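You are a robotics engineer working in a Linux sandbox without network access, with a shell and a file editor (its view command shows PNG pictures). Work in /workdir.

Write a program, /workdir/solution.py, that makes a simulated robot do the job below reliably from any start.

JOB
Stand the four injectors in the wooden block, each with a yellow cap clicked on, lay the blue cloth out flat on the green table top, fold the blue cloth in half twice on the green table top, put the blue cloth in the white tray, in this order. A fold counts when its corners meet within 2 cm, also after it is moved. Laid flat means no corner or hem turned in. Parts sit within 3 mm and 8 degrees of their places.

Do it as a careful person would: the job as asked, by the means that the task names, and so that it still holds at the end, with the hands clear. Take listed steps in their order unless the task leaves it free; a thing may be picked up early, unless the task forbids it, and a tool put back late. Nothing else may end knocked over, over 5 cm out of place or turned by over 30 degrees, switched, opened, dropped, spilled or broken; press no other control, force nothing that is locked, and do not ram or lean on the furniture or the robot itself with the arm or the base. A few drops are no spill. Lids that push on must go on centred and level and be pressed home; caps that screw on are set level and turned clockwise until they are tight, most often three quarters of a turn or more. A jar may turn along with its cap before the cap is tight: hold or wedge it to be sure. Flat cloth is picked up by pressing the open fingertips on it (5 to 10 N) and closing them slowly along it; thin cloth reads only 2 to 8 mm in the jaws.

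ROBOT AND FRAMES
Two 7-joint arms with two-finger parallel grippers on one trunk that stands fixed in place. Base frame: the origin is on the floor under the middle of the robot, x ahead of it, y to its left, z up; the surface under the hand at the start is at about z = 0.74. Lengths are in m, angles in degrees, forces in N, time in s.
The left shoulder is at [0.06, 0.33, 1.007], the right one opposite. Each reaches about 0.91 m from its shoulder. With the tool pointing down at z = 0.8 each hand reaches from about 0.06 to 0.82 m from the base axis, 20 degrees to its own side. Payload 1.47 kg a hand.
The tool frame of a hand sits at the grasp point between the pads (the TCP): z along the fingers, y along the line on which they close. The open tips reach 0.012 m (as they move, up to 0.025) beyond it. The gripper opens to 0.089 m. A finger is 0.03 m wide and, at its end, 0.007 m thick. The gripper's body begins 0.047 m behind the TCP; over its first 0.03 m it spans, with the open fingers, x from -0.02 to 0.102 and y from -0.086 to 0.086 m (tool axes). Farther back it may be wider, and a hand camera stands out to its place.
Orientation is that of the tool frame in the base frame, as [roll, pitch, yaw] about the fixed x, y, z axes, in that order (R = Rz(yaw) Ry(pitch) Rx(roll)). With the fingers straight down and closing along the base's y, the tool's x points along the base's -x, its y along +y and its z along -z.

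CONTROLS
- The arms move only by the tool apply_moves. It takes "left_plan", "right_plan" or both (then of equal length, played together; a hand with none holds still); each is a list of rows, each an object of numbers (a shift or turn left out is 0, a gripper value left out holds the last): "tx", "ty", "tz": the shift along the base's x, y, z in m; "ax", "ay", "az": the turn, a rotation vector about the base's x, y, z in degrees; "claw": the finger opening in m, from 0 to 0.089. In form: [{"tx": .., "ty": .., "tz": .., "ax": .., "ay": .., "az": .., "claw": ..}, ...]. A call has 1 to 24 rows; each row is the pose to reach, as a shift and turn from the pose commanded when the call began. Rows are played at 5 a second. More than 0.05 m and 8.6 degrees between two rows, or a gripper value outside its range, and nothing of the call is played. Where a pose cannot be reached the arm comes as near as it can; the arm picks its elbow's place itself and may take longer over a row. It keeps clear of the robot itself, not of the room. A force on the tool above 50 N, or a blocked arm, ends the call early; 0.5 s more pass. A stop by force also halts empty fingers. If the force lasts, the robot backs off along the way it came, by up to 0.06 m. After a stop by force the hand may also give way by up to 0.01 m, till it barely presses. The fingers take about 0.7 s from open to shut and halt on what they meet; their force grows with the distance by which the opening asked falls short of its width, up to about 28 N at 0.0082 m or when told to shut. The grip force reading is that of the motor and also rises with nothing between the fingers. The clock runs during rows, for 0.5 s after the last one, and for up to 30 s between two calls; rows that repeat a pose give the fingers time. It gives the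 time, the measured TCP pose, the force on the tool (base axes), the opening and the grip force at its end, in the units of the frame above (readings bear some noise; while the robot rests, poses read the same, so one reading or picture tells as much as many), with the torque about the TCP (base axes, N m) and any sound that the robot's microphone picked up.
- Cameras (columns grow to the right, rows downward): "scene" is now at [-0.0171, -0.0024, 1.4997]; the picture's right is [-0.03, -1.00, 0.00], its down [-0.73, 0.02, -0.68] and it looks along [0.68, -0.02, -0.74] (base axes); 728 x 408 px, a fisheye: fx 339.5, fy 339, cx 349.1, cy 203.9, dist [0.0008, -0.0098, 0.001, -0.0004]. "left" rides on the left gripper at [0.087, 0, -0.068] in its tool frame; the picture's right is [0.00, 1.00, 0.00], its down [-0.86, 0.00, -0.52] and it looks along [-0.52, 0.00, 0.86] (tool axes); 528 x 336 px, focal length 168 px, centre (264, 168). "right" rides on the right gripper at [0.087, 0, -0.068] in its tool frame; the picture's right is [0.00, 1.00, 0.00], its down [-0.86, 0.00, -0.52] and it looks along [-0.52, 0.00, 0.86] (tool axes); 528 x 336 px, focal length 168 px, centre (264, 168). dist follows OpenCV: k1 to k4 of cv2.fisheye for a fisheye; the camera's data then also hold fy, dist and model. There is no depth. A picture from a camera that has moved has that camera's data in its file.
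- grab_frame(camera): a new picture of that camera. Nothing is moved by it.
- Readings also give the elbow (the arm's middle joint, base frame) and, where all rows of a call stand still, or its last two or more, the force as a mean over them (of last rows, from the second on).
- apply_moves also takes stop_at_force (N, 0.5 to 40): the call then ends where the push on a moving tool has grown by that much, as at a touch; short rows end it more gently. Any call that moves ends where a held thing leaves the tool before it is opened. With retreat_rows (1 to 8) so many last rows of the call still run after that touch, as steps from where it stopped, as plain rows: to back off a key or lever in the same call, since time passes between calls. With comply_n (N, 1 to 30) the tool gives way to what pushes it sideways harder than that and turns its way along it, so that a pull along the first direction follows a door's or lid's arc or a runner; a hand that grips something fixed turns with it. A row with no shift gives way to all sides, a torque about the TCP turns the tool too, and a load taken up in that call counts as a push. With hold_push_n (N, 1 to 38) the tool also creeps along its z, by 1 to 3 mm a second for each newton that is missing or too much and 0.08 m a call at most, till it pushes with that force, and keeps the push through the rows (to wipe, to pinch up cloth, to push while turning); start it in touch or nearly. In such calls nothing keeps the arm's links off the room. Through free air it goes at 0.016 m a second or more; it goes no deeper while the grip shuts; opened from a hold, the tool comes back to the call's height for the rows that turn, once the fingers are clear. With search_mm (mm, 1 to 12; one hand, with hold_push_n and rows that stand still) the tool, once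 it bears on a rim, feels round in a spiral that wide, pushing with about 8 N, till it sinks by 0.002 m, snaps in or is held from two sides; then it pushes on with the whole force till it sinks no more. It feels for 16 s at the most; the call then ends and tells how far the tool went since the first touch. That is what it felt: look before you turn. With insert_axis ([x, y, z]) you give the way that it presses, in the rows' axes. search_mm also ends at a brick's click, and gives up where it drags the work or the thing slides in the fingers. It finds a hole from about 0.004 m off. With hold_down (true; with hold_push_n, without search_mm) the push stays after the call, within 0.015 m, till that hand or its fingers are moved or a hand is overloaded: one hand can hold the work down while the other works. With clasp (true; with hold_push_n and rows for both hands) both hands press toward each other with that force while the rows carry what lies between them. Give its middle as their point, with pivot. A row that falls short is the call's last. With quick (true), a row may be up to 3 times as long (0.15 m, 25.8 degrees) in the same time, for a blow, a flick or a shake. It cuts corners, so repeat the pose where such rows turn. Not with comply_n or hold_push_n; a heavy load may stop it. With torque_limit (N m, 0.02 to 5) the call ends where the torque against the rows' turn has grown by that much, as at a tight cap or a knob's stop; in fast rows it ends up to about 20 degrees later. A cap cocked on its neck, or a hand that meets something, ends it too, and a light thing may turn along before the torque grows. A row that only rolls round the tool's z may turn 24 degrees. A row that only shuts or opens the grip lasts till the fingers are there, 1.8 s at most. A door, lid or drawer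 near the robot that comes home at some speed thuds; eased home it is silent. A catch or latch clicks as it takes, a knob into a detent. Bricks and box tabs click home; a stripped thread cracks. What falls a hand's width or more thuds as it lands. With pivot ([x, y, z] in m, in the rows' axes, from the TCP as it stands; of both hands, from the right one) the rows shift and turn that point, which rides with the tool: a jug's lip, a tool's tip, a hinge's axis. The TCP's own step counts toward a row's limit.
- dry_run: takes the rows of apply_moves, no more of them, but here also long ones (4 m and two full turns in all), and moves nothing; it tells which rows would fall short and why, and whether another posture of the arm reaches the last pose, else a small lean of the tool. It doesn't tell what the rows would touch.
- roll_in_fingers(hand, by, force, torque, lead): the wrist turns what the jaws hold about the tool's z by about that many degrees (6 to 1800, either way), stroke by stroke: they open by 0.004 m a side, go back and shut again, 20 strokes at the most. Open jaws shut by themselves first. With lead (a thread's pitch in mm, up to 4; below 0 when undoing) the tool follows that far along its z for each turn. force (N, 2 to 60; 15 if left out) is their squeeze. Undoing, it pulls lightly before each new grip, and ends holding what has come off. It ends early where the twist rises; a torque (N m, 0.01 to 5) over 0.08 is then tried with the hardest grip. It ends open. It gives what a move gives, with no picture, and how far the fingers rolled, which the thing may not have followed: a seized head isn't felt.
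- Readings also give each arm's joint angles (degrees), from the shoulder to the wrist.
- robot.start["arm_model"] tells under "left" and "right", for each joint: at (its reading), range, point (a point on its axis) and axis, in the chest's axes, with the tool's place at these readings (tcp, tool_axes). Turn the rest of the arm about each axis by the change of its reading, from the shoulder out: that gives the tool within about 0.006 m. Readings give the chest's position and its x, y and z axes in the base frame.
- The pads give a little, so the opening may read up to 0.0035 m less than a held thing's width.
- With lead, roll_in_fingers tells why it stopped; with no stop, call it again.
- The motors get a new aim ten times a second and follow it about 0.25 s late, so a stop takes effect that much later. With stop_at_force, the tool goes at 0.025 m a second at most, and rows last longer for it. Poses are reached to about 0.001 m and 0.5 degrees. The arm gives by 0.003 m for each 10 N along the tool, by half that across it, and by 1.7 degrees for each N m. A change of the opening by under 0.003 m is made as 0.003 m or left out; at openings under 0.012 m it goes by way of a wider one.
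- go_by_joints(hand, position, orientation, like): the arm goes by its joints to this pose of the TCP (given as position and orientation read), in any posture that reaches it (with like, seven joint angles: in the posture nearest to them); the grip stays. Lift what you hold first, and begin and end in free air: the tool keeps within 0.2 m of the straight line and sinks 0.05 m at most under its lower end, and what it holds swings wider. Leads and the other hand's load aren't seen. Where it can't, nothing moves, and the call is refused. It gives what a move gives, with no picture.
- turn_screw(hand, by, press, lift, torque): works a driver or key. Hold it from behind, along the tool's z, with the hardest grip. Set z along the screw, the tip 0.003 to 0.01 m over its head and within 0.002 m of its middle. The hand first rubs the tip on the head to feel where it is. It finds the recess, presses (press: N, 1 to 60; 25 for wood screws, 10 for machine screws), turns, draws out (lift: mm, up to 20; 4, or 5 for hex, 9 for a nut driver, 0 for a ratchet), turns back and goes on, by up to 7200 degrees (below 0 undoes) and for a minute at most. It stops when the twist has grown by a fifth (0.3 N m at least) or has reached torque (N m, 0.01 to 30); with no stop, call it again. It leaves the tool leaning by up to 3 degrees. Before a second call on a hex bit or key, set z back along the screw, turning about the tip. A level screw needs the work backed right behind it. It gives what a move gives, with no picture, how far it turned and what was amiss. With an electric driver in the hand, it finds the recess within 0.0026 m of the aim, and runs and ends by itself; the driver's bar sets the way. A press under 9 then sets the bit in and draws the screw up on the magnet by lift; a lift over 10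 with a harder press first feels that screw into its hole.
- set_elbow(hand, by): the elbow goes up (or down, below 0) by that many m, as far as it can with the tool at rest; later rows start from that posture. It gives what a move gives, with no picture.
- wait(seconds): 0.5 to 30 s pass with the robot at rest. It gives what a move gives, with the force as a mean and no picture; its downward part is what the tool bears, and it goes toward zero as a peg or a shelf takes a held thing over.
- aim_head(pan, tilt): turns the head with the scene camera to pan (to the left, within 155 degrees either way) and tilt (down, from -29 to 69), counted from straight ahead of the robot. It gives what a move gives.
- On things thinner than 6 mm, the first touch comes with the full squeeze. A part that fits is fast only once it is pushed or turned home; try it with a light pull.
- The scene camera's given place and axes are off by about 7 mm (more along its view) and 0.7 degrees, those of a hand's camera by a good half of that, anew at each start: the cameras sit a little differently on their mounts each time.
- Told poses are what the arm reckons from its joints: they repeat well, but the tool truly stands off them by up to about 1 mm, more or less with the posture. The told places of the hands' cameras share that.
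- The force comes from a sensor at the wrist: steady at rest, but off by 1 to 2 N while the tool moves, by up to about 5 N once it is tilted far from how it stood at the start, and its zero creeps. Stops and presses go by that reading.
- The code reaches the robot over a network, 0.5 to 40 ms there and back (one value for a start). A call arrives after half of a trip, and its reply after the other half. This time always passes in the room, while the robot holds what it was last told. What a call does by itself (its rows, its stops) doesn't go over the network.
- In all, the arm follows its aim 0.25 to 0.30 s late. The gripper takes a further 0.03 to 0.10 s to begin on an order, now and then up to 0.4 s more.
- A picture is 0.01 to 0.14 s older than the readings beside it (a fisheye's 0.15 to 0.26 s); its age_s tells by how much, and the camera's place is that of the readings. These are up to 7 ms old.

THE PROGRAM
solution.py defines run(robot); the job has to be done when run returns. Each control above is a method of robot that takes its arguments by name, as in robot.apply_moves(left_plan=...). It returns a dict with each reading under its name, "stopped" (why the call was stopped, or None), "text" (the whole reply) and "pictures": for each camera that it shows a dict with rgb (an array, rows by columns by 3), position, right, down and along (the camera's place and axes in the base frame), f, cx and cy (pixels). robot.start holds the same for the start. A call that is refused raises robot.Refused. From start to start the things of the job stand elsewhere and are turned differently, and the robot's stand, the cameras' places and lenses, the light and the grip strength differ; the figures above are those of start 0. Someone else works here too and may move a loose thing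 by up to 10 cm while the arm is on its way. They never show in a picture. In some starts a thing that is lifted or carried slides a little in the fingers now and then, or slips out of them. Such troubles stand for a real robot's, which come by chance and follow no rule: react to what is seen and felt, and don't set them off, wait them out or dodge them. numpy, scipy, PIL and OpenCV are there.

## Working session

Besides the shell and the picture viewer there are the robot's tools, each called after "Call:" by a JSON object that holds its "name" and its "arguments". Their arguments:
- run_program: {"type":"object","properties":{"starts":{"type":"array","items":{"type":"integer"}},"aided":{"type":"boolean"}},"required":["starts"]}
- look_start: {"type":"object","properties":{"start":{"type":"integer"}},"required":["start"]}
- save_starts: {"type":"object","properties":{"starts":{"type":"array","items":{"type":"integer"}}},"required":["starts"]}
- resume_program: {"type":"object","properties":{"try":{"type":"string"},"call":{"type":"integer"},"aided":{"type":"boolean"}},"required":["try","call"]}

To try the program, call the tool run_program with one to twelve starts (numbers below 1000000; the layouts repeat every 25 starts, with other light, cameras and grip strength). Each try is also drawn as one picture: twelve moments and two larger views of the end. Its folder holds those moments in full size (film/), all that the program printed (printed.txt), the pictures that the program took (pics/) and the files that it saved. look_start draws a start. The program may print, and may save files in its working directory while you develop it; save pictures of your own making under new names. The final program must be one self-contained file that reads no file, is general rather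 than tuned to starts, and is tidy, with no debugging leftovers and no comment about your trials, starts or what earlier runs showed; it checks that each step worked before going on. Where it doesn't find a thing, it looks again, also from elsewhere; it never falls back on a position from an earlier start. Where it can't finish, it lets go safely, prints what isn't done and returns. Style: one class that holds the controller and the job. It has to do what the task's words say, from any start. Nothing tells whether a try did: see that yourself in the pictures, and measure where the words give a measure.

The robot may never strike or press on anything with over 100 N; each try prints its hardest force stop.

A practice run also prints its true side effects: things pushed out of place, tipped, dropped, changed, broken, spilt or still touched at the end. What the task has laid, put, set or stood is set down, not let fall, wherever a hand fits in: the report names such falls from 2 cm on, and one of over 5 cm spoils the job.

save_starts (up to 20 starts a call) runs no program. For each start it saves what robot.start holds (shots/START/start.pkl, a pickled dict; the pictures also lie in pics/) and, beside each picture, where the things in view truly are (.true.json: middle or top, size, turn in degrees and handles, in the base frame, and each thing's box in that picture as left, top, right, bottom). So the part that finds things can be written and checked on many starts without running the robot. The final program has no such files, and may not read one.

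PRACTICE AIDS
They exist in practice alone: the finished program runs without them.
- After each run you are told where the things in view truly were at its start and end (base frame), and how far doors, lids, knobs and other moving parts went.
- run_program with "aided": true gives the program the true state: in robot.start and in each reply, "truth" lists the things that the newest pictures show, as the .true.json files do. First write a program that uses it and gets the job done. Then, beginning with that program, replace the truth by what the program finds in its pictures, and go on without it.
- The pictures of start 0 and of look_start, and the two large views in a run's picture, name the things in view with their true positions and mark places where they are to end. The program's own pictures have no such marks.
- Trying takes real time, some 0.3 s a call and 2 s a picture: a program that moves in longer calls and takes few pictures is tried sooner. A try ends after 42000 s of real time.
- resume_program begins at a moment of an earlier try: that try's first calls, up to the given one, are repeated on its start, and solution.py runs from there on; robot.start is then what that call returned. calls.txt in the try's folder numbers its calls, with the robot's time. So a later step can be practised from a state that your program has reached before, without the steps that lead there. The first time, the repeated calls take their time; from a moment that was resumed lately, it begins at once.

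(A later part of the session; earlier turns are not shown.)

```bash
cd /workdir && cat dev/14_cloth.py dev/06_cloth.py; ./h.sh 109
```

```text
    # ------------------------------------------------------------------ handling the cloth

    def choose_spot(self):
        """The roomiest place near the table's front edge for the cloth to lie flat."""
        scene, board = self.scene, self.scene.boxes["board"]
        grid = level_grid(at(board.top + [0.1, -0.4, 0], scene.table + 0.008), (0.3, 0.4), 0.005)
        views = [self.watch("right", at(board.top + [0.08, side, 0], scene.table + 0.36), grid[20:-20:20, 20:-20:20].reshape(-1, 3), attitude(0, -15))
                 for side in (-0.55, -0.4)]
        taken = ndimage.binary_dilation(evidence(views, "gaudy", grid)[0] > 0.45) & (inside_by(scene.edges, grid) > 0.02)
        taken |= np.min([box_distance(box, grid) for box in scene.boxes.values()], axis=0) < 0.003
        room = ndimage.distance_transform_cdt(~taken, metric="chessboard") * 0.005 - CLOTH / 2
        brink = np.abs(inside_by(scene.edges, grid) - CLOTH / 2 - 0.022)
        score = np.minimum(room, 0.04) - 2 * brink - 0.05 * np.abs(grid[..., 1] - board.top[1] + 0.35)
        self.taken = grid[taken]
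        self.spot = at(grid[np.unravel_index(np.argmax(score), score.shape)], scene.table)
        if DEBUG: print('spot', self.spot - board.top, room.flat[np.argmax(score)])

    def see_cloth(self, hand="right", near=None, whole=True):
        """Look at the cloth from above, and from other places if it is not all in view."""
        near, cloth = self.spot if near is None else near, None
        for shift in ((0, 0), (0, -0.25), (0.15, 0), (0, 0.15)):
            middle = at(near + at(shift, 0) if cloth is None else cloth.middle, self.scene.table)
            targets = middle + lattice((-0.17, 0, 0.17), (-0.22, 0, 0.22), [0])
            back = min(0.7 - middle[0], 0)
            views = [self.watch(hand, middle + [back, side, 0.37], targets, attitude(0, -15)) for side in (0.06, -0.06)]
            cloth = find_cloth(views, self.scene)
            if cloth is not None and (not whole or cloth.whole and apart(cloth.middle, middle) < 0.2):
                break
        if cloth is None:
            raise Trouble("the blue cloth is not to be seen on the table")
        cloth.views = views
        return cloth

    def awkwardness(self, hand, poses, opening):
        """The arm's worst strain at some poses, and much more where the hand lacks room there."""
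        points = placed(gripper_points(opening), poses)
        fingers = gripper_points(opening)[:, 2] > -0.02
        points[:, fingers, 2] = np.maximum(points[:, fingers, 2], self.scene.table + 0.009)
        gap = clearance(obstacles(self.scene), points).min()
        return max(0.9, *(strain(self.posture(hand, *pose)) for pose in poses)) + 500 * max(0.01 - gap, 0)

    def pinch_pose(self, hand, spot, yaw, opening, pitches=range(-32, 25, 8)):
        """How awkward it is to have both open fingertips just above the table at a spot, and the best pose for it."""
        options = []
        for pitch in pitches:
            axes = attitude(yaw, pitch)
            place = at(spot, self.scene.table + 0.009 + 0.012 * abs(axes[2, 0])) - axes[:, 2] * tip_reach(opening)
            options.append((self.awkwardness(hand, [(place, axes), (place + UP * 0.07, axes)], opening) + abs(pitch) / 40, (place, axes)))
        return min(options, key=lambda option: option[0])

    def part_arms(self):
        """Take both hands out to their sides, whichever of them is in the other's way."""
        for hand in ("right", "left", "right"):
            self.park(hand)

    def come_down(self, poses, opening):
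        """Bring the hands to poses just above the cloth, from their own sides if they meet closely; tell whether they got there."""
        if not all(within_reach(self.posture(hand, *pose), 25) for hand, pose in poses.items()):
            return False
        spare = max(0.16 - np.ptp([place[1] for place, _ in poses.values()]), 0) / 2 * (len(poses) - 1)
        middle = np.mean([place for place, _ in poses.values()], axis=0)
        above = {hand: self.leaning(hand, place + [0, SIDE[hand] * spare, 0.07] + (place - middle) * 3 * spare, axes) for hand, (place, axes) in poses.items()}
        order = sorted(poses, key=lambda hand: apart(self.position(hand), self.spot))
        for hands in (order, order[::-1]):
            if all(self.travel(hand, above[hand], opening) for hand in hands):
                self.follow({hand: [(place + UP * 0.04, axes)] * bool(spare) + [(place, axes)] for hand, (place, axes) in poses.items()}, step=0.02)
                if all(np.linalg.norm(self.position(hand) - poses[hand][0]) < 0.012 for hand in poses):
                    return True
            self.part_arms()
        return False

    def slide_fingers(self, hands, force, goal=0.0, still=np.zeros(3)):
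        """Press the fingertips down, and close or open them slowly along what they rest on; still points to one that keeps its place."""
        self.call("apply_moves", **{hand + "_plan": [{}] * 3 for hand in hands}, hold_push_n=force)
        for _ in range(4):
            start = min(map(self.width, hands))
            step = np.copysign(0.007, goal - start)
            openings = [width for width in np.arange(start + step, goal - step / 2, step) if width > 0.0125] + [goal] * (2 if goal else 4)
            shifts = [still[:2] * (max(start, 0.008) - max(width, 0.008)) * 0.52 + [0.0002 * (-1) ** index, 0] for index, width in enumerate(openings)]
            rows = [dict(zip(("tx", "ty", "claw"), map(float, (*shift, width)))) for shift, width in zip(shifts, openings)]
            if not self.call("apply_moves", **{hand + "_plan": rows for hand in hands}, hold_push_n=force)["stopped"]:
                break

    def pinch(self, spots, opening=0.046, force=9, tries=3, widths=(0.0018, 0.0095), **options):
        """Press the open fingertips on the cloth and close them along it; spots gives each hand its place and yaw."""
        hands = list(spots)
        for wider, aside in ((0, 0), (0.007, 0.003), (0.014, -0.003))[:tries]:
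            poses = {hand: self.pinch_pose(hand, spot + heading(yaw + 90) * aside, yaw, opening + wider, *pitches)
                     for hand, (spot, yaw, *pitches) in spots.items() if hand in hands}
            if max(cost for cost, _ in poses.values()) > 4 or not self.come_down({hand: poses[hand][1] for hand in hands}, opening + wider):
                return False
            self.slide_fingers(hands, force, **options)
            self.follow({hand: [self.position(hand) + UP * 0.012] for hand in hands}, step=0.01)
            if DEBUG: print('  #%d pinch' % self.n, {hand: ((self.tips(hand) - self.spot).round(3), round(spots[hand][1]), self.width(hand)) for hand in hands})
            hands = [hand for hand in hands if not widths[0] < self.width(hand) < widths[1]]
            if not hands:
                return True
            self.let_go(*hands)
        return False

    def tips(self, hand):
        """Where the shut fingertips are."""
        return self.position(hand) + TIP * self.axes(hand)[:, 2]

    def has_cloth(self, *hands):
        return all(0.0008 < self.width(hand) < 0.02 for hand in hands)

    def pinch_tip(self, hand, tip, inward, goal, depth=0.031):
        """The spot for a ridge along the middle of a tip, with the yaw from which its heading turns best to the goal."""
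        spot, turn = tip + inward * depth, wrap(goal - bearing(inward))
        azimuth = self.azimuth(hand, spot)
        turn += azimuth - self.azimuth(hand, self.spot)
        self.facing[hand] = min((0, 180), key=lambda flip: max(abs(wrap(bearing(inward) + flip - azimuth) + part * turn) for part in (0, 1)))
        return {hand: (spot, bearing(inward) + self.facing[hand])}

    def carry(self, paths, headings, step=0.03, roll=0.0, slant=0.0):
        """Lead the fingertips through their points, the held cloth turned to these headings as far as the wrists allow."""
        poses = {}
        for hand, path in paths.items():
            axes, azimuth = self.axes(hand), self.azimuth(hand, self.position(hand))
            yaw = azimuth + wrap(bearing(axes[:, 0] + np.cross(axes[:, 1], -UP)) - azimuth)
            yaw += wrap(headings[hand] + self.facing[hand] - yaw)
            yaws = [np.clip(yaw, *(self.azimuth(hand, point) + np.array([-155, 155]))) for point in path]
            poses[hand] = [self.leaning(hand, point, trailing(yaw, roll, slant), TIP) for point, yaw in zip(path, yaws)]
        self.follow(poses, step=step)
        return self.has_cloth(*paths)

    def lift(self, hands, by):
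        self.follow({hand: [self.leaning(hand, self.tips(hand) + by, self.axes(hand), TIP)] for hand in hands}, step=0.02)

    def let_go(self, *hands, opening=0.03):
        self.grip(hands, opening)
        backs = {hand: self.position(hand) - self.axes(hand)[:, 2] * 0.045 for hand in hands}
        self.follow({hand: [back, back + UP * 0.05] for hand, back in backs.items()}, step=0.02)

    def release(self):
        """Bring the cloth down well within the table, if a hand still has it, and let go."""
        hands = [hand for hand in HANDS if self.has_cloth(hand)]
        for hand in set(HANDS) - set(hands):
            self.park(hand)
        if hands and max(self.tips(hand)[2] for hand in hands) > self.scene.table + 0.03:
            middle = np.mean([self.tips(hand) for hand in hands], axis=0)
            ways = at(self.spot + [0.03, -0.03, 0], middle[2]) - middle, self.spot + [0.03, -0.03, 0.025] - middle
            self.follow({hand: [self.position(hand) + way for way in ways] for hand in hands}, step=0.03)
        if hands:
            self.let_go(*hands)
        if "left" in hands:
            self.park("left")

    def tighten(self, most):
        """Draw the hands apart until the cloth between them is taut; give half their distance."""
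        way = unit(self.position("left") - self.position("right"))
        self.call("wait", seconds=0.5)
        rest = (self.force("right") - self.force("left")) @ way / 2
        while True:
            half = np.linalg.norm(self.tips("left") - self.tips("right")) / 2
            pull = (self.force("right") - self.force("left")) @ way / 2 - rest
            if DEBUG: print('   taut %.4f %.2f' % (half, pull), self.width("left"), self.width("right"))
            if pull > 0.8 or half > most or not self.has_cloth(*HANDS):
                return half
            if not self.follow({hand: [self.position(hand) + way * SIDE[hand] * 0.003] for hand in HANDS}):
                return half

    def clear_until(self, start, end):
        """The farthest point on the way from start to end that leaves room for the fingers."""
        points = start + np.linspace(0, 1, 41)[:, None] * (end - start)
        room = np.minimum(np.linalg.norm(points[:, None, :2] - self.taken[:, :2], axis=2).min(axis=1) - 0.03, inside_by(self.scene.edges, points) - 0.012)
        blocked = np.flatnonzero(room < min(room[0], 0))
        return points[blocked[0] - 1] if len(blocked) else end

    def stroke_poses(self, hand, start, end, way, lean):
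        """The poses with the shut fingertips just above the ends of a stroke, broadside to a direction and leaning that way."""
        options = []
        for shorter, side, tilt in product((0, 0.02, 0.04, 0.06), (90, -90), (lean, lean - 15, lean - 30)):
            axes = spin(np.cross(UP, [max(way[0], 0), way[1], 0]) * np.radians(tilt)) @ attitude(bearing(way) + side)
            poses = [self.leaning(hand, at(spot, self.scene.table + 0.009), axes, TIP) for spot in (start - way * shorter, end)]
            twist = abs(wrap(bearing(way) + side - self.azimuth(hand, start)))
            options.append((self.awkwardness(hand, poses, 0.0) + 40 * shorter + (lean - tilt) / 40 + twist / 400, poses))
        return min(options, key=lambda option: option[0])[1]

    def sweep(self, paths, force=7):
        """Press the shut fingertips on the cloth at the first poses of their paths, and draw them along the others."""
        if not self.come_down({hand: path[0] for hand, path in paths.items()}, 0.0):
            return
        self.call("apply_moves", **{hand + "_plan": [{}] * 3 for hand in paths}, hold_push_n=force)
        self.follow({hand: [(place + UP * (self.position(hand) - path[0][0]), axes) for place, axes in path[1:]] for hand, path in paths.items()},
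                    step=0.015, hold_push_n=force, stop_at_force=18)
        if DEBUG: print('  #%d drag' % self.n, *[(hand[0], ((paths[hand][0][0] - self.spot)[:2] * 1000).round(), ((self.tips(hand) - self.spot) * 1000).round(), self.force(hand).round()) for hand in paths], self.state["stopped"] or '')
        self.lift(paths, UP * 0.07)

    def drag(self, strokes):
        """Draw the cloth along in straight strokes; strokes gives each hand its start and end."""
        middle, paths = np.mean([start for start, _ in strokes.values()], axis=0), {}
        for hand, (start, end) in strokes.items():
            way, lean = (start - middle, 12) if len(strokes) > 1 else (end - start, 0)
            paths[hand] = self.stroke_poses(hand, start, self.clear_until(start, end), unit(at(way, 0)), lean)
        self.sweep(paths)

    def rim_spot(self, cloth, way):
        """A place on the table just within the cloth's rim, as far out in a direction as there is one."""
        outline = cloth.outline[inside_by(self.scene.edges, cloth.outline) > 0]
        offsets = outline - cloth.middle
        rim = outline[np.argmax(offsets @ way - 0.3 * np.abs(offsets @ np.cross(UP, way)))]
        return rim + inward_from(cloth, rim) * 0.02

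    def fetch(self, cloth):
        """Drag the cloth by its rim across its spot, or lift it there from the tray or the board."""
        if min(box_distance(box, cloth.middle) for box in self.scene.boxes.values()) > 0.04:
            way = unit(at(self.spot + [0.04, 0, 0] - cloth.middle, 0))
            self.drag({"right": (self.rim_spot(cloth, heading(bearing(way) + 20)), self.spot + [0.04, 0, 0] + way * 0.09)})
            return
        self.park("right")
        spot = min((cloth.middle, *(cloth.middle + cloth.corners) / 2), key=lambda spot: self.pinch_pose("left", spot, 0, 0.046)[0])
        self.facing["left"] = 0
        if self.pinch({"left": (spot, 0)}, widths=(0.0015, 0.02)):
            self.carry({"left": [spot + [-0.03, -0.03, 0.3], self.spot + [0.15, 0, 0.3], self.spot + [0, -0.1, 0.02]]}, {"left": 0})

    def pull_out(self, cloth, direction, other=None):
        """Draw two places of the cloth's rim, opposite ones if no other is named, toward where they belong when it lies flat."""
        ways = dict(zip(HANDS, (heading(direction), heading(direction + 180 if other is None else other))))
        self.drag({hand: (self.rim_spot(cloth, way), self.spot + way * (CLOTH / 2 - 0.012) / np.abs(way).max()) for hand, way in ways.items()})

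    def take_edge(self, cloth, edge):
        """Pinch the two corners at the ends of an edge."""
        spots = {}
        for hand, tip in zip(HANDS, edge):
            spots.update(self.pinch_tip(hand, tip, inward_from(cloth, tip), -SIDE[hand] * 135))
        return self.pinch(spots)

    def carry_edge(self, middles, half, turn=0.0):
        """Lead the middle of the edge that the hands hold through these points, turned so far from lying across."""
        return self.carry({hand: [middle + heading(turn + 90) * SIDE[hand] * half for middle in middles] for hand in HANDS},
                          {hand: turn - SIDE[hand] * 135 for hand in HANDS})

    def lay_flat(self):
        """Let the cloth hang from two corners in front of the table, and draw it on over the edge, which combs it out."""
        left, right = map(self.tips, HANDS)
        half, turn = min(apart(left, right) / 2 - 0.005, 0.118), wrap(bearing(left - right) - 90)
        middle, brink = at((left + right) / 2, self.spot[2]), self.spot - [inside_by(self.scene.edges, self.spot), 0, 0]
        self.lift(HANDS, UP * 0.04)
        for part in (0.0, 0.33, 0.67, 1.0):
            if not self.carry_edge([middle + (self.spot - middle) * part + UP * (0.15 + 0.18 * part)], half, turn * (1 - part)):
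                return False
        half = self.tighten(0.15)
        path = [(-0.035, 0.33), (-0.035, 0.14), (0.04, 0.07), (0.14, 0.03), (0.25, 0.012)]
        return self.carry_edge([brink + [x, 0, z] for x, z in path] + [self.spot + [0.135, 0, 0.005]], half)

    def shake_out(self, cloth):
        """Let the cloth hang from one corner, so that its folds fall open, and draw it on to the table again."""
        tip = min(cloth.corners, key=lambda corner: corner[0] + corner[1])
        if self.pinch(self.pinch_tip("right", tip, inward_from(cloth, tip), 90), 0.04, 5):
            path = [(0, -0.08, 0.2), (0, 0.08, 0.46), (0, 0.08, 0.4), (0.02, -0.05, 0.15), (0.03, -0.2, 0.02)]
            self.carry({"right": [self.spot + point for point in path]}, {"right": 90})

    def turn_cloth(self, cloth, way):
        """Turn the cloth on the table by a quarter, to the left (1) or to the right (-1)."""
        paths = {}
        for hand in HANDS:
            radius = SIDE[hand] * np.clip(extent(cloth, cloth.middle, heading(90 - 45 * way) * SIDE[hand]) - 0.04, 0.07, 0.15)
            paths[hand] = [self.leaning(hand, at(middle + heading(90 + turn) * radius, self.scene.table + 0.009),
                                        attitude(self.azimuth(hand, self.spot) + turn), TIP)
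                           for middle, turn in zip(np.linspace(cloth.middle, self.spot, 7), np.linspace(-45, 45, 7) * way)]
        self.sweep(paths)

    def wipe_hem(self, cloth):
        """Slide the cloth's near side out over the table's edge and back, which turns out a hem that lies under it."""
        starts = cloth.middle + (edge_of(cloth, -1) - cloth.middle) * [0.55, 0.7, 0]
        self.drag({hand: (start, start - [0.1, 0, 0]) for hand, start in zip(HANDS, starts)})
        self.release()
        self.pull_out(self.see_cloth(), 45, -45)

    def spread_cloth(self, folded):
        """Pull the cloth out, comb it over the table's edge, wipe out its hems and square it up, until it lies flat at its spot."""
        squares, pulls, combs, wipes, diagonal, way, combed = 0, 0, 0, 0, 0, 0, np.nan
        targets = self.spot + np.array([heading(angle) for angle in (-135, -45, 45, 135)]) * CLOTH / np.sqrt(2)
        for step in range(100):
            cloth = self.see_cloth()
            misses, edge = np.linalg.norm(cloth.corners - targets, axis=1), best_edge(cloth, combed)
            ready = edge and (pulls >= 4 or cloth.share > 0.7) and edge.cost < 2.2 + 0.1 * pulls ** 2
            if DEBUG: print('  flat %.4f' % unflatness(cloth), (misses * 1000).round(), edge and (round(edge.cost, 1), round(edge.turn)))
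            if unflatness(cloth) < min(0.0055 + 0.001 * squares + 0.0005 * combs, 0.0105) and misses.max() < 0.025:
                return cloth
            if apart(cloth.middle, self.spot) > 0.14:
                self.fetch(cloth)
            elif folded or pulls > 8:
                self.shake_out(cloth)
                folded, pulls, combed = False, 0, np.nan
            elif cloth.share > (0.8 if squares < 2 else 0.92) and misses.max() < 0.08 and squares < 4:
                diagonal = 1 - diagonal if squares else np.argmax(misses[:2] + misses[2:])
                self.pull_out(cloth, 45 + 90 * diagonal)
                squares += 1
            elif combs and not pulls and wipes < 4 and cloth.share > 0.8 and unflatness(cloth) < 0.05:
                way = way or np.sign(np.argmax(np.linalg.norm(cloth.corners - cloth.frame, axis=1)) - 1.5)
                self.turn_cloth(cloth, way)
                self.release()
                self.wipe_hem(self.see_cloth())
                squares, wipes, combed = 1, wipes + 1, combed + 90 * way
            elif ready and abs(edge.turn) > 105:
                self.turn_cloth(cloth, -np.sign(edge.turn))
                pulls, combed = pulls + 1, combed - 90 * np.sign(edge.turn)
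            elif ready and self.take_edge(cloth, edge.ends):
                self.lay_flat()
                squares, pulls, combs, wipes, way, combed = 0, 0, combs + 1, 0, 0, 0
            else:
                self.release()
                self.pull_out(cloth, (25, 160, 70, 115)[step % 4])
                pulls += 1
            self.release()
        raise Trouble("the blue cloth does not come to lie flat")

# ---------------------------------------------------------------------- the cloth's outline

def find_cloth(views, scene):
    """The patch of the table that all views show blue: its points, outline and share of the whole cloth."""
    step = 0.002
    grid = level_grid(at(scene.boxes["board"].top + [0.15, -0.38, 0], scene.table + 0.003), (0.4, 0.56), step)
    shown, count = np.ones(grid.shape[:2]), np.zeros(grid.shape[:2])
    for view in views:
        pixels = project(view, grid)
        seen = sample(view.free, pixels) > 0.99
        shown, count = np.where(seen, np.minimum(shown, sample(view.maps["cloth"], pixels)), shown), count + seen
    mask = (shown > 0.5) & (count > 0) & (inside_by(scene.edges, grid) > -0.015) & (box_distance(scene.boxes["basket"], grid) > 0.03)
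    labels, _ = ndimage.label(ndimage.binary_opening(mask))
    sizes = np.bincount(labels.ravel())[1:]
    if not len(sizes) or sizes.max() * step ** 2 < 0.04 * CLOTH ** 2:
        return None
    mask = ndimage.binary_fill_holes(labels == 1 + np.argmax(sizes))
    columns, rows = max(cv2.findContours(mask.astype(np.uint8), cv2.RETR_EXTERNAL, cv2.CHAIN_APPROX_NONE)[0], key=len)[:, 0].T
    cloth = Record(points=grid[mask], outline=grid[rows, columns], share=mask.sum() * (step / CLOTH) ** 2,
                   whole=count[ndimage.binary_dilation(mask, iterations=2)].min() > 0)
    cloth.middle = cloth.points.mean(axis=0)
    box = cv2.boxPoints(cv2.minAreaRect(cloth.outline[:, :2].astype(np.float32)))
    cloth.frame = np.array(sorted((at(corner, grid[0, 0, 2]) for corner in box), key=lambda corner: bearing(corner - cloth.middle)))
    sides = [unit(b - a) for a, b in zip(cloth.frame, np.roll(cloth.frame, -1, axis=0))]
    cloth.corners = np.array([cloth.outline[np.argmax(cloth.outline @ (before - after))] for before, after in zip(np.roll(sides, 1, axis=0), sides)])
    return cloth


def inward_from(cloth, tip, reach=0.06):
    """The direction from a tip of the outline into the cloth."""
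    return unit(cloth.points[np.linalg.norm(cloth.points - tip, axis=1) < reach].mean(axis=0) - tip)


def edge_of(cloth, way):
    """The two far (1) or near (-1) corners, the left one first."""
    corners = cloth.corners[np.argsort(-way * cloth.corners[:, 0])[:2]]
    return corners[np.argsort(-corners[:, 1])]


def crease_of(cloth):
    """The middle of the folded cloth's left side, and the direction in which that side faces."""
    outward, middle = heading(wrap(bearing(cloth.frame[1] - cloth.frame[0]), 90) + 90), cloth.frame.mean(axis=0)
    return middle + outward * extent(cloth, middle, outward), outward


def extent(cloth, start, way):
    """How far the cloth reaches from a place in a direction."""
    offsets = cloth.outline - start
    return (offsets @ way)[np.abs(offsets @ np.cross(UP, way)) < 0.02].max(initial=0)


def sharp_tips(cloth):
    """The tips of the outline, clockwise, each with the angle that the cloth fills around it."""
    outline = cloth.outline[::2]
    distances = np.linalg.norm(outline[:, None, :2] - cloth.points[::3, :2], axis=2)
    area = 3 * cloth.share * CLOTH ** 2 / len(cloth.points)
    angles = np.mean([(distances < reach).sum(axis=1) * area / (np.pi * reach ** 2) * 360 for reach in (0.025, 0.05)], axis=0)
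    near = np.linalg.norm(outline[:, None] - outline, axis=2) < 0.03
    tips = [(outline[index], angles[index]) for index in range(len(outline))
            if angles[index] < 145 and index == np.argmin(np.where(near[index], angles, 360))]
    return sorted(tips, key=lambda tip: -bearing(tip[0] - cloth.middle))


def whole_edges(cloth):
    """Pairs of tips that may be the ends of one side, each with a cost; the left end first, as seen from the cloth."""
    edges = []
    for (left, left_angle), (right, right_angle) in permutations(sharp_tips(cloth), 2):
        outward = np.cross(UP, unit(right - left))
        beyond = ((cloth.points - left) @ outward > 0.01).mean()
        cost = abs(apart(left, right) - CLOTH) / 0.02 + (abs(left_angle - 100) + abs(right_angle - 100)) / 20 + beyond / 0.04
        edges.append(Record(ends=(left, right), turn=bearing(outward), cost=cost))
    return edges


def best_edge(cloth, combed):
    """The likeliest whole side, or None; one that faces the robot counts less, and so does the one last combed from."""
    edges = whole_edges(cloth)
    for edge in edges:
        edge.cost += 1.0 * (abs(edge.turn) > 105) + 2.5 * (abs(wrap(edge.turn - combed)) < 45)
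    return min(edges, key=lambda edge: edge.cost, default=None)


def unflatness(cloth):
    """How far the outline falls short of the whole square: at its corners, in its size, or on average along two sides."""
    sizes = np.linalg.norm(cloth.frame[:2] - cloth.frame[1:3], axis=1)
    missing = sizes.prod() - cloth.share * CLOTH ** 2
    return max(np.linalg.norm(cloth.corners - cloth.frame, axis=1).max(), CLOTH + 0.003 - sizes.min(), missing / (2 * CLOTH))


def misfold(cloth, size):
    """How far the sides of the outline differ from those of a cloth folded to this depth and width."""
    sides = [np.linalg.norm(corners - np.roll(corners, -1, axis=0), axis=1).reshape(2, 2) for corners in (cloth.corners, cloth.frame)]
    return np.abs(np.vstack(sides) - size - 0.003).max()


def is_folded(cloth, within):
    return misfold(cloth, (CLOTH / 2, CLOTH / 2)) < within


200 
  #290 m1 7  2 op 80.4 w 4.0 asym 1.1 rest 198 [-99 -96 98 98] S9(3,-6)(0,-7)(1,-5) m2 6 | TRAY sp-252 S9(3,-6)(0,-7)(1,-5) m 4 w0.0063 | TRAY sp27 S9(2,-2)(0,-2)(3,-4) m 9 DONE 376 821.8 1510.5072195529938
202 
  #246 m1 5  2 op 83.9 w 6.4 asym 1.0 rest 172 [-84 -81 82 84] S16(-3,12)(5,-1)(1,6) m2 8 w0.0064 | TRAY sp22 S13(-2,-6)(1,4)(3,-9) m 9 DONE 331 711.8 1362.2365882396698
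203 
  #265 m1 7  2 op 82.4 w 4.4 asym -0.9 rest 202 [-102 -98 99 100] S13(5,-8)(6,-8)(7,-3) m2 6 | TRAY sp-237 S13(5,-8)(6,-8)(7,-3) m 6 w0.0108 | TRAY sp27 S16(3,0)(3,2)(4,12) m 8 DONE 352 767.9 1444.5378935337067
204 
  #231 m1 6  2 op 88.2 w 8.1 asym -7.3 rest 186 [-93 -91 88 90] S17(-5,-5)(-5,-16)(-3,-15) m2 6 w0.0067 | TRAY sp20 S12(-6,2)(-9,-7)(-9,-5) m 112 w0.0095 
  #592 m1 4  2 op 86.6 w 11.5 asym -10.2 rest 189 [-102 -93 89 90]  3 op 89.0 w 4.5 asym -10.9 rest 183 [-104 -90 86 86] S23(-5,-9)(-14,-16)(-10,1) m2 13 if s.n>s.limit: raise RuntimeError('call RuntimeError: call limit
206 
  #282 m1 4  2 op 81.4 w 4.5 asym -3.6 rest 200 [-100 -96 96 96] S15(4,-9)(7,-10)(8,-6) m2 8 w0.0067 | TRAY sp28 S14(1,1)(4,2)(3,8) m 12 DONE 367 793.3 1468.6929864883423
207 
  #422 m1 7  2 op 88.8 w 8.4 asym 15.9 rest 186 [-80 -80 89 108] S40(-1,-10)(-1,23)(-6,28) m2 21 
  #663 m1 5 if s.n>s.limit: raise RuntimeError('call RuntimeError: call limit
208 
  #243 m1 5  2 op 82.1 w 4.3 asym -0.7 rest 204 [-101 -99 98 100] S12(-2,-6)(3,-10)(0,-6) m2 4 w0.0113 | TRAY sp12 S37(-1,-1)(5,-5)(-2,31) m 28 DONE 328 690.5 1366.1872351169586
209 
  #322 m1 6 S312(2,-3)(2,-312)(2,-311) m2 154 
  #610 m1 6 S310(1,308)(-2,310)(1,2) m2 154 if s.n>s.limit: raise RuntimeError('call RuntimeError: call limit
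211 
  #364 m1 7  2 op 80.6 w 4.8 asym 7.1 rest 179 [-84 -83 78 86] S59(-1,-59)(-2,-50)(-3,-51) m2 16 w0.0032 if s.n>s.limit: raise RuntimeError('call RuntimeError: call limit
212 
  #246 m1 4  2 op 81.3 w 5.3 asym 19.2 rest 216 [-107 -102 104 116] S45(3,-19)(-9,16)(-10,23) m2 20 
  #670 m1 5 if s.n>s.limit: raise RuntimeError('call RuntimeError: call limit
213 
  #449 m1 6  2 op 82.1 w 4.8 asym -2.3 rest 204 [-100 -99 96 102] S24(-1,-1)(12,17)(-7,3) m2 9 w0.0116 | TRAY sp18 S24(1,0)(16,11)(-6,15) m 11 DONE 536 1173.3 2099.0710711479187
214 
  #228 m1 6  2 op 82.4 w 6.8 asym -1.3 rest 176 [-84 -81 86 88] S19(4,-17)(9,-16)(3,-7) m2 12 
  #594 m1 7  2 op 82.3 w 4.0 asym -1.9 rest 171 [-85 -82 80 83] S18(10,-15)(7,-13)(6,-8) m2 8 w0.0077 | TRAY sp27 S12(4,0)(2,5)(4,4) m 9 DONE 677 1545.4 2941.829263687134
```

```bash
cd /workdir && cat dev/00_head.py dev/10_motion.py
```

```text
"""Stand four capped injectors in the block, then spread, fold and put away the blue cloth."""
from functools import lru_cache
from itertools import combinations, permutations, product
from types import SimpleNamespace as Record

import cv2
import numpy as np
from scipy import ndimage
from scipy.optimize import least_squares, minimize
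from scipy.spatial.transform import Rotation

STEPS = ("stand the injectors in the block with their caps clicked on", "lay the blue cloth out flat",
         "fold it in half twice", "put it in the white tray")
HANDS = ("left", "right")
OTHER = {"left": "right", "right": "left"}
SIDE = {"left": 1.0, "right": -1.0}
UP = np.array([0.0, 0.0, 1.0])
DOWN = np.diag([1.0, -1.0, -1.0])
OPEN = 0.089
TIP = 0.025
CLOTH = 0.31
ROOMY, TIGHT = 0.0028, 0.001
CAMERA_AT = np.array([0.087, 0.0, -0.068])
CAMERA_AXES = np.array([[0.0, 1.0, 0.0], [-0.8557, 0.0, -0.5175], [-0.5175, 0.0, 0.8557]]).T
TABLE_COLOUR = np.array([86, 110, 90], np.float32)


class Trouble(Exception):
    """A step could not be done."""


# ---------------------------------------------------------------------- geometry

def unit(v):
    v = np.asarray(v, float)
    return v / max(np.linalg.norm(v), 1e-12)


def apart(a, b):
    """The level distance between two places."""
    return float(np.hypot(a[0] - b[0], a[1] - b[1]))


def heading(degrees):
    return np.array([np.cos(np.radians(degrees)), np.sin(np.radians(degrees)), 0.0])


def bearing(v):
    return float(np.degrees(np.arctan2(v[1], v[0])))


def wrap(degrees, period=360.0):
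    return (degrees + period / 2) % period - period / 2


def at(xy, z):
    return np.array([xy[0], xy[1], z], float)


def spin(vector):
    """The rotation matrix of a rotation vector in radians."""
    return cv2.Rodrigues(np.asarray(vector, float))[0]


def attitude(yaw, pitch=0.0, roll=0.0):
    """Tool axes, counted from fingers down and camera ahead; a pitch below 0 points the fingers ahead."""
    return Rotation.from_euler("ZYX", [yaw, pitch, roll], degrees=True).as_matrix() @ DOWN


def trailing(yaw, roll, slant=0.0):
    """Tool axes rolled to let a cloth trail from the fingers, which slant toward the camera within the cloth's plane."""
    return Rotation.from_euler("ZXY", [yaw, roll, -slant], degrees=True).as_matrix() @ DOWN


def tip_reach(opening):
    """How far the fingertips stand beyond the TCP at this opening."""
    return -0.030 + np.sqrt(0.055 ** 2 - (opening / 2 - 0.009) ** 2)


def arm_chain(model, joints):
    """The tool's place and axes in the chest's frame, the Jacobian and the joints' places, at these joint angles."""
    turn, shift, points, axes = np.eye(3), np.zeros(3), [], []
    for point, axis, change in zip(model.point, model.axis, np.radians(joints - model.at)):
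        points.append(turn @ point + shift)
        axes.append(turn @ axis)
        turn = turn @ spin(axis * change)
        shift = points[-1] - turn @ point
    place = turn @ model.tcp + shift
    return place, turn @ model.tool_axes.T, np.hstack([np.cross(axes, place - points), axes]).T, points


def strain(joints):
    """0 for a posture at ease, 1 and more near a joint's end, full stretch or the straight wrist."""
    if joints is None:
        return np.inf
    return max(0.0, (-joints[1] - 30) / 35, (joints[3] - 130) / 30, (75 - joints[3]) / 35,
               (abs(joints[4]) - 60) / 60, (50 - joints[5]) / 30, (joints[5] - 125) / 30,
               (abs(joints[6]) - 125) / 40)


def within_reach(joints, elbow=58):
    return joints is not None and elbow < joints[3] < 164


class Job:
    """The controller of the two arms, and the job that they do."""

    def __init__(self, robot):
        self.robot = robot
        self.state = robot.start
        self.models = {hand: Record(**{key: np.array(value, float) for key, value in robot.start["arm_model"][hand].items()})
                       for hand in HANDS}
        self.chest = np.array(robot.start["chest position"], float)
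        self.mounts = {hand: np.zeros(6) for hand in HANDS}
        self.gains = {hand: np.ones(3, np.float32) for hand in HANDS}
        self.scene = Record(table=0.74, boxes={}, things=[], heaps=[], edges=None, area=None)
        self.heard = ""
        self.least_room = ROOMY
        self.failed = []
        self.doubted = []
        self.slid = {}
        self.clicked = set()
        self.spot = None
        self.taken = None
        self.facing = {}
        self.steps_done = 0

    # ------------------------------------------------------------------ readings

    def call(self, name, **arguments):
        reply = getattr(self.robot, name)(**arguments)
        if "left_position" in reply:
            self.state = reply
        self.heard += "".join(line for line in reply["text"].splitlines() if line.startswith("heard"))
        return reply

    def position(self, hand):
        return np.array(self.state[hand + "_position"], float)

    def axes(self, hand):
        return Rotation.from_euler("xyz", self.state[hand + "_orientation"], degrees=True).as_matrix()

    def joints(self, hand):
        return np.array(self.state[hand + "_joint angles"], float)

    def width(self, hand):
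        return self.state[hand + "_gripper_width"]

    def force(self, hand):
        return np.array(self.state[hand + "_force"], float)

    # ------------------------------------------------------------------ postures

    def azimuth(self, hand, place):
        """The direction from the hand's shoulder to a place."""
        return bearing(np.asarray(place) - self.chest - self.models[hand].point[0])

    def posture(self, hand, place, axes, near=None):
        """The joint angles of the plain elbow-up posture for a pose, or None; near is a posture to go on from."""
        if near is None:
            swing = self.azimuth(hand, place - 0.2 * axes[:, 2])
            twist = wrap(bearing(axes[:, 0] + np.cross(axes[:, 1], -UP)) - swing)
            joints = np.array([-SIDE[hand] * swing, 0.0, 0.0, 110.0, 0.0, 70.0, SIDE[hand] * twist])
        else:
            joints = np.array(near, float)
        moving = [0, 1, 3, 4, 5, 6]
        for _ in range(30):
            reached, turned, jacobian, _ = arm_chain(self.models[hand], joints)
            miss = np.r_[place - self.chest - reached, cv2.Rodrigues(axes @ turned.T)[0][:, 0]]
            if np.abs(miss).max() < 0.001:
                if near is None:
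                    joints[6] = wrap(joints[6])
                return joints
            part = jacobian[:, moving]
            change = np.degrees(np.linalg.solve(part.T @ part + 1e-4 * np.eye(6), part.T @ miss))
            joints[moving] += change * min(1.0, 20.0 / np.abs(change).max())
        return None

    def path_strain(self, hand, poses):
        """The worst strain of the arm along a path of poses."""
        joints, worst = None, 0.0
        for place, axes in self.between(poses, 0.06, 20.0):
            joints = self.posture(hand, place, axes, joints)
            if joints is not None and place is poses[0][0] and apart(place, self.position(hand)) < 0.002:
                joints[6] = self.joints(hand)[6] + wrap(joints[6] - self.joints(hand)[6])
            worst = max(worst, strain(joints))
            if worst > 2:
                break
        return worst

    def leaning(self, hand, place, axes, beyond=0.0, elbow=58):
        """The pose with the TCP, or a point beyond it, at a place, leaning out or in only as much as the reach demands."""
        across = heading(self.azimuth(hand, place) - 90)
        for lean in range(0, 76, 4) if apart(place, self.chest + self.models[hand].point[0]) > 0.4 else range(0, -62, -4):
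            turned = spin(across * np.radians(lean)) @ axes
            if within_reach(self.posture(hand, place - beyond * turned[:, 2], turned), elbow):
                break
        return place - beyond * turned[:, 2], turned

    # ------------------------------------------------------------------ moving

    @staticmethod
    def steps(start, end, step, turn):
        angle = Rotation.from_matrix(end[1] @ start[1].T).magnitude()
        return max(int(np.ceil(max(np.linalg.norm(end[0] - start[0]) / step, np.degrees(angle) / turn) - 1e-6)), 1)

    @staticmethod
    def leg(start, end, count):
        vector = Rotation.from_matrix(end[1] @ start[1].T).as_rotvec()
        return [(start[0] + (end[0] - start[0]) * part, spin(vector * part) @ start[1])
                for part in np.arange(1, count + 1) / count]

    def between(self, poses, step, turn):
        """The poses along a path, no farther apart than a step and a turn."""
        return poses[:1] + [pose for start, end in zip(poses, poses[1:])
                            for pose in self.leg(start, end, self.steps(start, end, step, turn))]

    def pose(self, hand):
        return self.position(hand), self.axes(hand)

    def follow(self, paths, step=0.04, claws=None, **options):
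        """Lead the hands together through their waypoints, each a pose or a place; tell whether they got there."""
        while True:
            ends, tracks = {hand: self.pose(hand) for hand in paths}, {hand: [] for hand in paths}
            for points in zip(*paths.values()):
                starts = ends
                ends = {hand: (np.asarray(point[0], float), point[1]) if isinstance(point, tuple)
                        else (np.asarray(point, float), starts[hand][1]) for hand, point in zip(paths, points)}
                count = max(self.steps(starts[hand], ends[hand], step, 7.5) for hand in paths)
                for hand in paths:
                    tracks[hand] += self.leg(starts[hand], ends[hand], count)
            plans = {}
            for hand, track in tracks.items():
                place, axes = self.pose(hand)
                rows = [dict(zip(("tx", "ty", "tz", "ax", "ay", "az"), map(float, np.r_[
                    goal - place, Rotation.from_matrix(turned @ axes.T).as_rotvec(degrees=True)]))) for goal, turned in track[:22]]
                if claws and hand in claws:
                    rows = [dict(row, claw=float(claws[hand])) for row in rows]
                plans[hand + "_plan"] = rows + rows[-1:] * (2 if len(track) <= 22 else 0)
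            if self.call("apply_moves", **plans, **options)["stopped"]:
                return False
            missed = max(np.linalg.norm(self.position(hand) - track[:22][-1][0]) for hand, track in tracks.items())
            paths = {hand: track[22:] for hand, track in tracks.items()}
            if missed > 0.04 or not any(paths.values()):
                return missed < 0.005

    def move(self, hand, place, axes=None, claw=None, **options):
        goal = (place, self.axes(hand) if axes is None else axes)
        return self.follow({hand: [goal]}, claws=None if claw is None else {hand: claw}, **options)

    def shift(self, hand, by, **options):
        return self.move(hand, self.position(hand) + by, **options)

    def grip(self, hands, opening):
        hands = [hands] if isinstance(hands, str) else hands
        self.call("apply_moves", **{hand + "_plan": [{"claw": float(opening)}] for hand in hands})

    def swing(self, hand, place, axes):
        """Go by the joints, through free air, to a pose in the plain posture; tell whether the arm could."""
        joints = self.posture(hand, np.asarray(place, float), axes)
        try:
            if joints is not None:
                self.call("go_by_joints", hand=hand, position=[float(v) for v in place], like=[float(v) for v in joints],
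                          orientation=[float(v) for v in Rotation.from_matrix(axes).as_euler("xyz", degrees=True)])
        except self.robot.Refused:
            if DEBUG: print('  swing refused')
            return False
        return joints is not None

    def raise_elbow(self, hand):
        """The elbow sags outward as the arm works, which costs reach; put it back on top."""
        if abs(np.prod(np.sin(np.radians(self.joints(hand)[1:3])))) > 0.35:
            self.call("set_elbow", hand=hand, by=0.3)

    def route(self, room, body, poses, low):
        """A path raised to pass over all that lies below it: on one level, or low, with the lie of the land."""
        steps = self.between(poses, 0.012, 7.0)
        places, heights = np.array([place for place, _ in steps]), np.zeros(len(steps))
        ends = places[[0, -1], 2]
        points = placed(body, [(at(place, 0), axes) for place, axes in steps])
        for level in np.arange(ends.min() + 0.25, ends.min() - 0.001, -0.01):
            unknown = heights == 0
            if unknown.any():
                heights[unknown] = np.where(clearance(room, points[unknown] + UP * level) < 0.012, level + 0.01, 0)
        heights = ndimage.maximum_filter1d(np.maximum(heights, ends.min()), 3)
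        if not low:
            return [(at(place, max(place[2], heights.max())), axes) for place, axes in poses]
        heights[[0, -1]] = np.maximum(heights[[0, -1]], ends)
        order = np.arange(len(steps))
        heights = (heights - 0.012 * np.abs(order[:, None] - order)).max(axis=1)
        return [(at(place, height), axes) for (place, axes), height in zip(steps, heights)]

    def travel(self, hand, goal, opening=None, held=None):
        """Take a hand to a pose by a way that is clear and easy on the arm; what it holds goes low and slowly."""
        start, room = self.pose(hand), obstacles(self.scene, *([held.thing] if held else []))
        widths = np.linspace(self.width(hand), self.width(hand) if opening is None else opening, 3)
        body = np.vstack([gripper_points(width) for width in set(widths.round(3))] + ([held.skin] if held else []))
        middle, options = (start[0] + goal[0]) / 2, []
        for twist in (None, 0, 60, -60, 110, -110):
            midway = [] if twist is None else [self.leaning(hand, middle, attitude(self.azimuth(hand, middle) + twist))]
            way = self.route(room, body, [start, *midway, goal], held)
            options.append((self.path_strain(hand, [start, *way, goal]), way))
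            if options[-1][0] < 1.05:
                break
        worst, way = min(options, key=lambda option: option[0])
        tight = clearance(room, placed(body, [start, goal])) < 0.012
        if tight[0]:
            self.move(hand, *way[0], step=0.015, stop_at_force=15)
        self.raise_elbow(hand)
        high = max(goal[0][2], self.scene.table + 0.24)
        if worst > 0.2 + max(1.4, *(strain(self.posture(hand, *end)) for end in (start, goal))):
            self.move(hand, *self.leaning(hand, at(start[0], max(start[0][2], high)), start[1]))
            if not self.swing(hand, *self.leaning(hand, at(goal[0], high), goal[1])):
                return False
            way = way[-1:]
        way = way if held else [pose for pose in way for _ in range(2)]
        arrived = self.follow({hand: way + ([] if tight[1] else [goal])}, step=0.018 if held else 0.04,
                              claws=None if opening is None else {hand: opening})
        self.raise_elbow(hand)
        return self.move(hand, *goal, step=0.015, stop_at_force=8) if arrived and tight[1] else arrived
```

```bash
cd /workdir && grep -n -A14 'mis1' runs/109_start209/log.txt | cut -c1-220 | head -40; head -3 runs/109_start209/log.txt; sed -n '322,345p' runs/109_start209/calls.txt | cut -c1-200; echo; grep -A12 mis1 runs/109_start211/log.txt | cut -c1-220; head -2 runs/109_start211/log.txt; cat z.sh cm.sh; ls runs/109_start209/pics | tail -5
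```

```text
70:  mis1 0.0060
71-#341 761s CLOTH 0.522 0.51 0.748 S312 (-126,152,3) (-128,155,1) (-126,-157,3) (-126,-156,5)
72-  mis2 0.1540
73-#347 768s CLOTH 0.522 0.51 0.748 S312 (-126,152,3) (-128,155,1) (-126,-157,3) (-126,-156,5)
74-  flat 0.1518 [ 31. 125. 129.  29.] (0.9, 0)
75-  #352 pinch {'right': (array([-0.103, -0.134,  0.012]), 48, 0.0)}
76-  #359 pinch {'right': (array([-0.105, -0.132,  0.013]), 48, 0.0031)}
77-#370 826s CLOTH 0.332 0.32 0.781 S226 (-55,-24,2) (-45,-45,2) (14,-231,1) (28,-234,12)
78-  flat 0.1602 [199.  72. 133. 197.] (6.9, -158)
79-  #372 TEXT right hand out of reach, approached as far as the arm can: row 1
80-  #378 drag ('l', array([-34., -16.]), array([-141.,   50.,    2.]), array([ 2., -2.,  8.])) ('r', array([107., -89.]), array([142., -53.,  -1.]), array([-2., -3.,  7.])) 
81-#387 874s CLOTH 0.421 0.41 0.772 S319 (-160,53,1) (-149,15,1) (38,-197,1) (35,-189,3)
82-  flat 0.1526 [194. 148. 196. 100.] (2.0, -142)
83-  #394 drag ('l', array([-38., 107.]), array([ 51., 140.,   3.]), array([-2., -2.,  7.])) ('r', array([  30., -167.]), array([ -50., -142.,    3.]), array([ 2., -1.,  8.])) 
84-#403 916s CLOTH 0.433 0.42 0.77 S316 (-84,143,1) (-87,114,1) (-54,-172,1) (-57,-167,3)
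--
130:  mis1 0.0061
131-#629 1484s CLOTH 0.520 0.51 0.75 S310 (-124,-156,8) (-127,152,5) (-124,150,3) (-125,-158,1)
132-  mis2 0.1540
133-#635 1492s CLOTH 0.519 0.51 0.75 S310 (-124,-156,8) (-127,152,5) (-124,150,3) (-125,-158,1)
134-  flat 0.1510 [ 29. 127. 125.  29.] (0.6, 0)
135-  #640 pinch {'right': (array([-0.104, -0.133,  0.012]), 45, 0.0025)}
136-#651 1532s CLOTH 0.366 0.36 0.779 S376 (27,-232,22) (-17,3,1) (22,143,1) (-23,-33,1)
137-  flat 0.1713 [196. 149.  74. 148.] (6.2, -16)
138-  #658 drag ('l', array([-6., 72.]), array([-142.,   50.,    3.]), array([2., 1., 7.])) ('r', array([ 85., -19.]), array([142., -49.,  -1.]), array([-2.,  2.,  7.])) 
139-#667 1577s CLOTH 0.534 0.52 0.769 S415 (1,-208,1) (-108,-9,1) (-101,194,1) (-29,-60,1)
140-  flat 0.1205 [156. 116. 258.  33.] (4.2, 33)
141-  #674 drag ('l', array([-89., 168.]), array([ 52., 142.,   2.]), array([-1., -0.,  7.])) ('r', array([ -14., -176.]), array([ -51., -141.,    2.]), array([ 2., -1.,  7.])) 
142-Traceback (most recent call last):
143-  File "solution.py", line 2197, in run
144-    j.put_away_cloth(); t=j.scene.boxes['tray']; K=np.array(j.true('blue cloth')[0]['own_corners']).mean(0)
cal right [-0.002  -0.0013 -0.0053  0.0025  0.0051 -0.0112] 0.00010503077733172865
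cal left [0. 0. 0. 0. 0. 0.] inf
  #54 TEXT left hand out of reach, approached as far as the arm can: row 1
322 726.7 s grab_frame
323 730.4 s apply_moves
324 735.4 s apply_moves
325 736.4 s wait
326 736.4 s grab_frame
327 738.4 s apply_moves
328 739.6 s apply_moves
329 740.9 s apply_moves
330 742.3 s apply_moves
331 744.0 s apply_moves
332 745.1 s wait
333 745.1 s grab_frame
334 747.0 s apply_moves
335 752.0 s apply_moves
336 756.3 s apply_moves
337 757.3 s wait
338 757.3 s grab_frame
339 760.0 s apply_moves
340 761.0 s wait
341 761.0 s grab_frame
342 763.8 s apply_moves
343 764.8 s wait
344 764.8 s grab_frame
345 767.5 s apply_moves

  mis1 0.0070
  #366 TEXT right hand out of reach, approached as far as the arm can: row 1
  #368 TEXT left hand out of reach, approached as far as the arm can: row 1
  #390 loop 2 op 80.6 w 4.8 asym 7.1 rest 179 [-84. -83.  78.  86.]
  #397 TEXT left hand out of reach, approached as far as the arm can: row 1
#404 894s CLOTH 0.267 0.25 0.761 S59 (-125,-35,3) (-126,-36,10) (-123,15,1) (-124,-44,1)
  mis2 0.0160
#410 901s CLOTH 0.267 0.25 0.761 S59 (-125,-35,3) (-126,-36,10) (-123,15,1) (-124,-44,1)
  flat 0.1505 [117. 178. 139.  48.] (9.1, 89)
  #415 pinch {'right': (array([-0.104, -0.019,  0.015]), 50, 0.0016)}
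  #422 pinch {'right': (array([-0.107, -0.016,  0.015]), 50, 0.0048)}
#433 949s CLOTH 0.277 0.27 0.781 S240 (10,-228,8) (24,-228,30) (-74,-31,1) (71,-221,17)
  flat 0.1550 [196.  53. 201. 207.] (6.3, -154)
  #26 TEXT right hand out of reach, approached as far as the arm can: row 1
cal right [-0.0046  0.0008 -0.0017  0.0014 -0.0092 -0.0039] 8.04784327358325e-05
#!/bin/bash
# z.sh RUN size name... : crops round the blue cloth
python3 - "$@" <<'PY'
import sys,glob,cv2,numpy as np
ims=[]; size=int(sys.argv[2])
for run in sys.argv[1].split(','):
  d=glob.glob('/workdir/runs/'+run+'*')[0]
  for a in sys.argv[3:]:
    cam,_,r=a.partition('=')
    fs=sorted(glob.glob(d+'/pics/*_%s.png'%cam),key=lambda f:int(f.split('/')[-1].split('_')[0]))
    for f in (eval('fs[%s]'%r) if ':' in r else [fs[int(k)] for k in r.split(',')]):
        i=cv2.imread(f); g=i.astype(float); m=((g[...,0]>1.3*g[...,1])&(g[...,0]>1.7*g[...,2])&(g[...,0]>50)).astype(np.uint8)
        n,l,s,c=cv2.connectedComponentsWithStats(cv2.dilate(m,np.ones((9,9)))); x,y,w,h=s[1+np.argmax(s[1:,4]),:4]; r_=int(max(w,h)*0.55)
        i=cv2.resize(cv2.getRectSubPix(i,(2*r_,2*r_),(x+w/2,y+h/2)),(size,size),interpolation=cv2.INTER_CUBIC)
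        i=np.clip(i*(190/np.percentile(g[...,0][m>0],70)),0,255).astype(np.uint8); cv2.putText(i,run+' '+f.split('/')[-1][:-4],(2,12),0,0.4,(0,255,255),1); ims.append(i)
cols=min(len(ims),1500//size)
while len(ims)%cols: ims.append(ims[0]*0)
cv2.imwrite('/workdir/pics/m.png',np.vstack([np.hstack(ims[k:k+cols]) for k in range(0,len(ims),cols)]))
PY
#!/bin/bash
# montage of cloth pictures: cm.sh RUN scale starts...
python3 - "$@" <<'PY'
import sys,glob,cv2,numpy as np
run,sc=sys.argv[1],float(sys.argv[2]); rows=[]
for s in sys.argv[3:]:
    s,_,r=s.partition(':'); lo,hi=(int(x) for x in (r.split('-') if r else (0,9999)))
    ims=[]
    for f in sorted(glob.glob('/workdir/runs/%s_start%s/c0*.png'%(run,s))):
        n=int(f[-8:-4])
        if lo<=n<=hi:
            i=cv2.resize(cv2.imread(f)[10:235,15:-15],None,fx=sc,fy=sc,interpolation=cv2.INTER_AREA); cv2.putText(i,'%s:%d'%(s,n),(2,10),0,0.35,(0,255,255),1); ims.append(i)
    rows+=ims
cols=int(1500/rows[0].shape[1])
while len(rows)%cols: rows.append(rows[0]*0)
cv2.imwrite('/workdir/pics/m.png',np.vstack([np.hstack(rows[i:i+cols]) for i in range(0,len(rows),cols)]))
PY
726_right.png
729_right.json
729_right.png
742_right.json
742_right.png
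```

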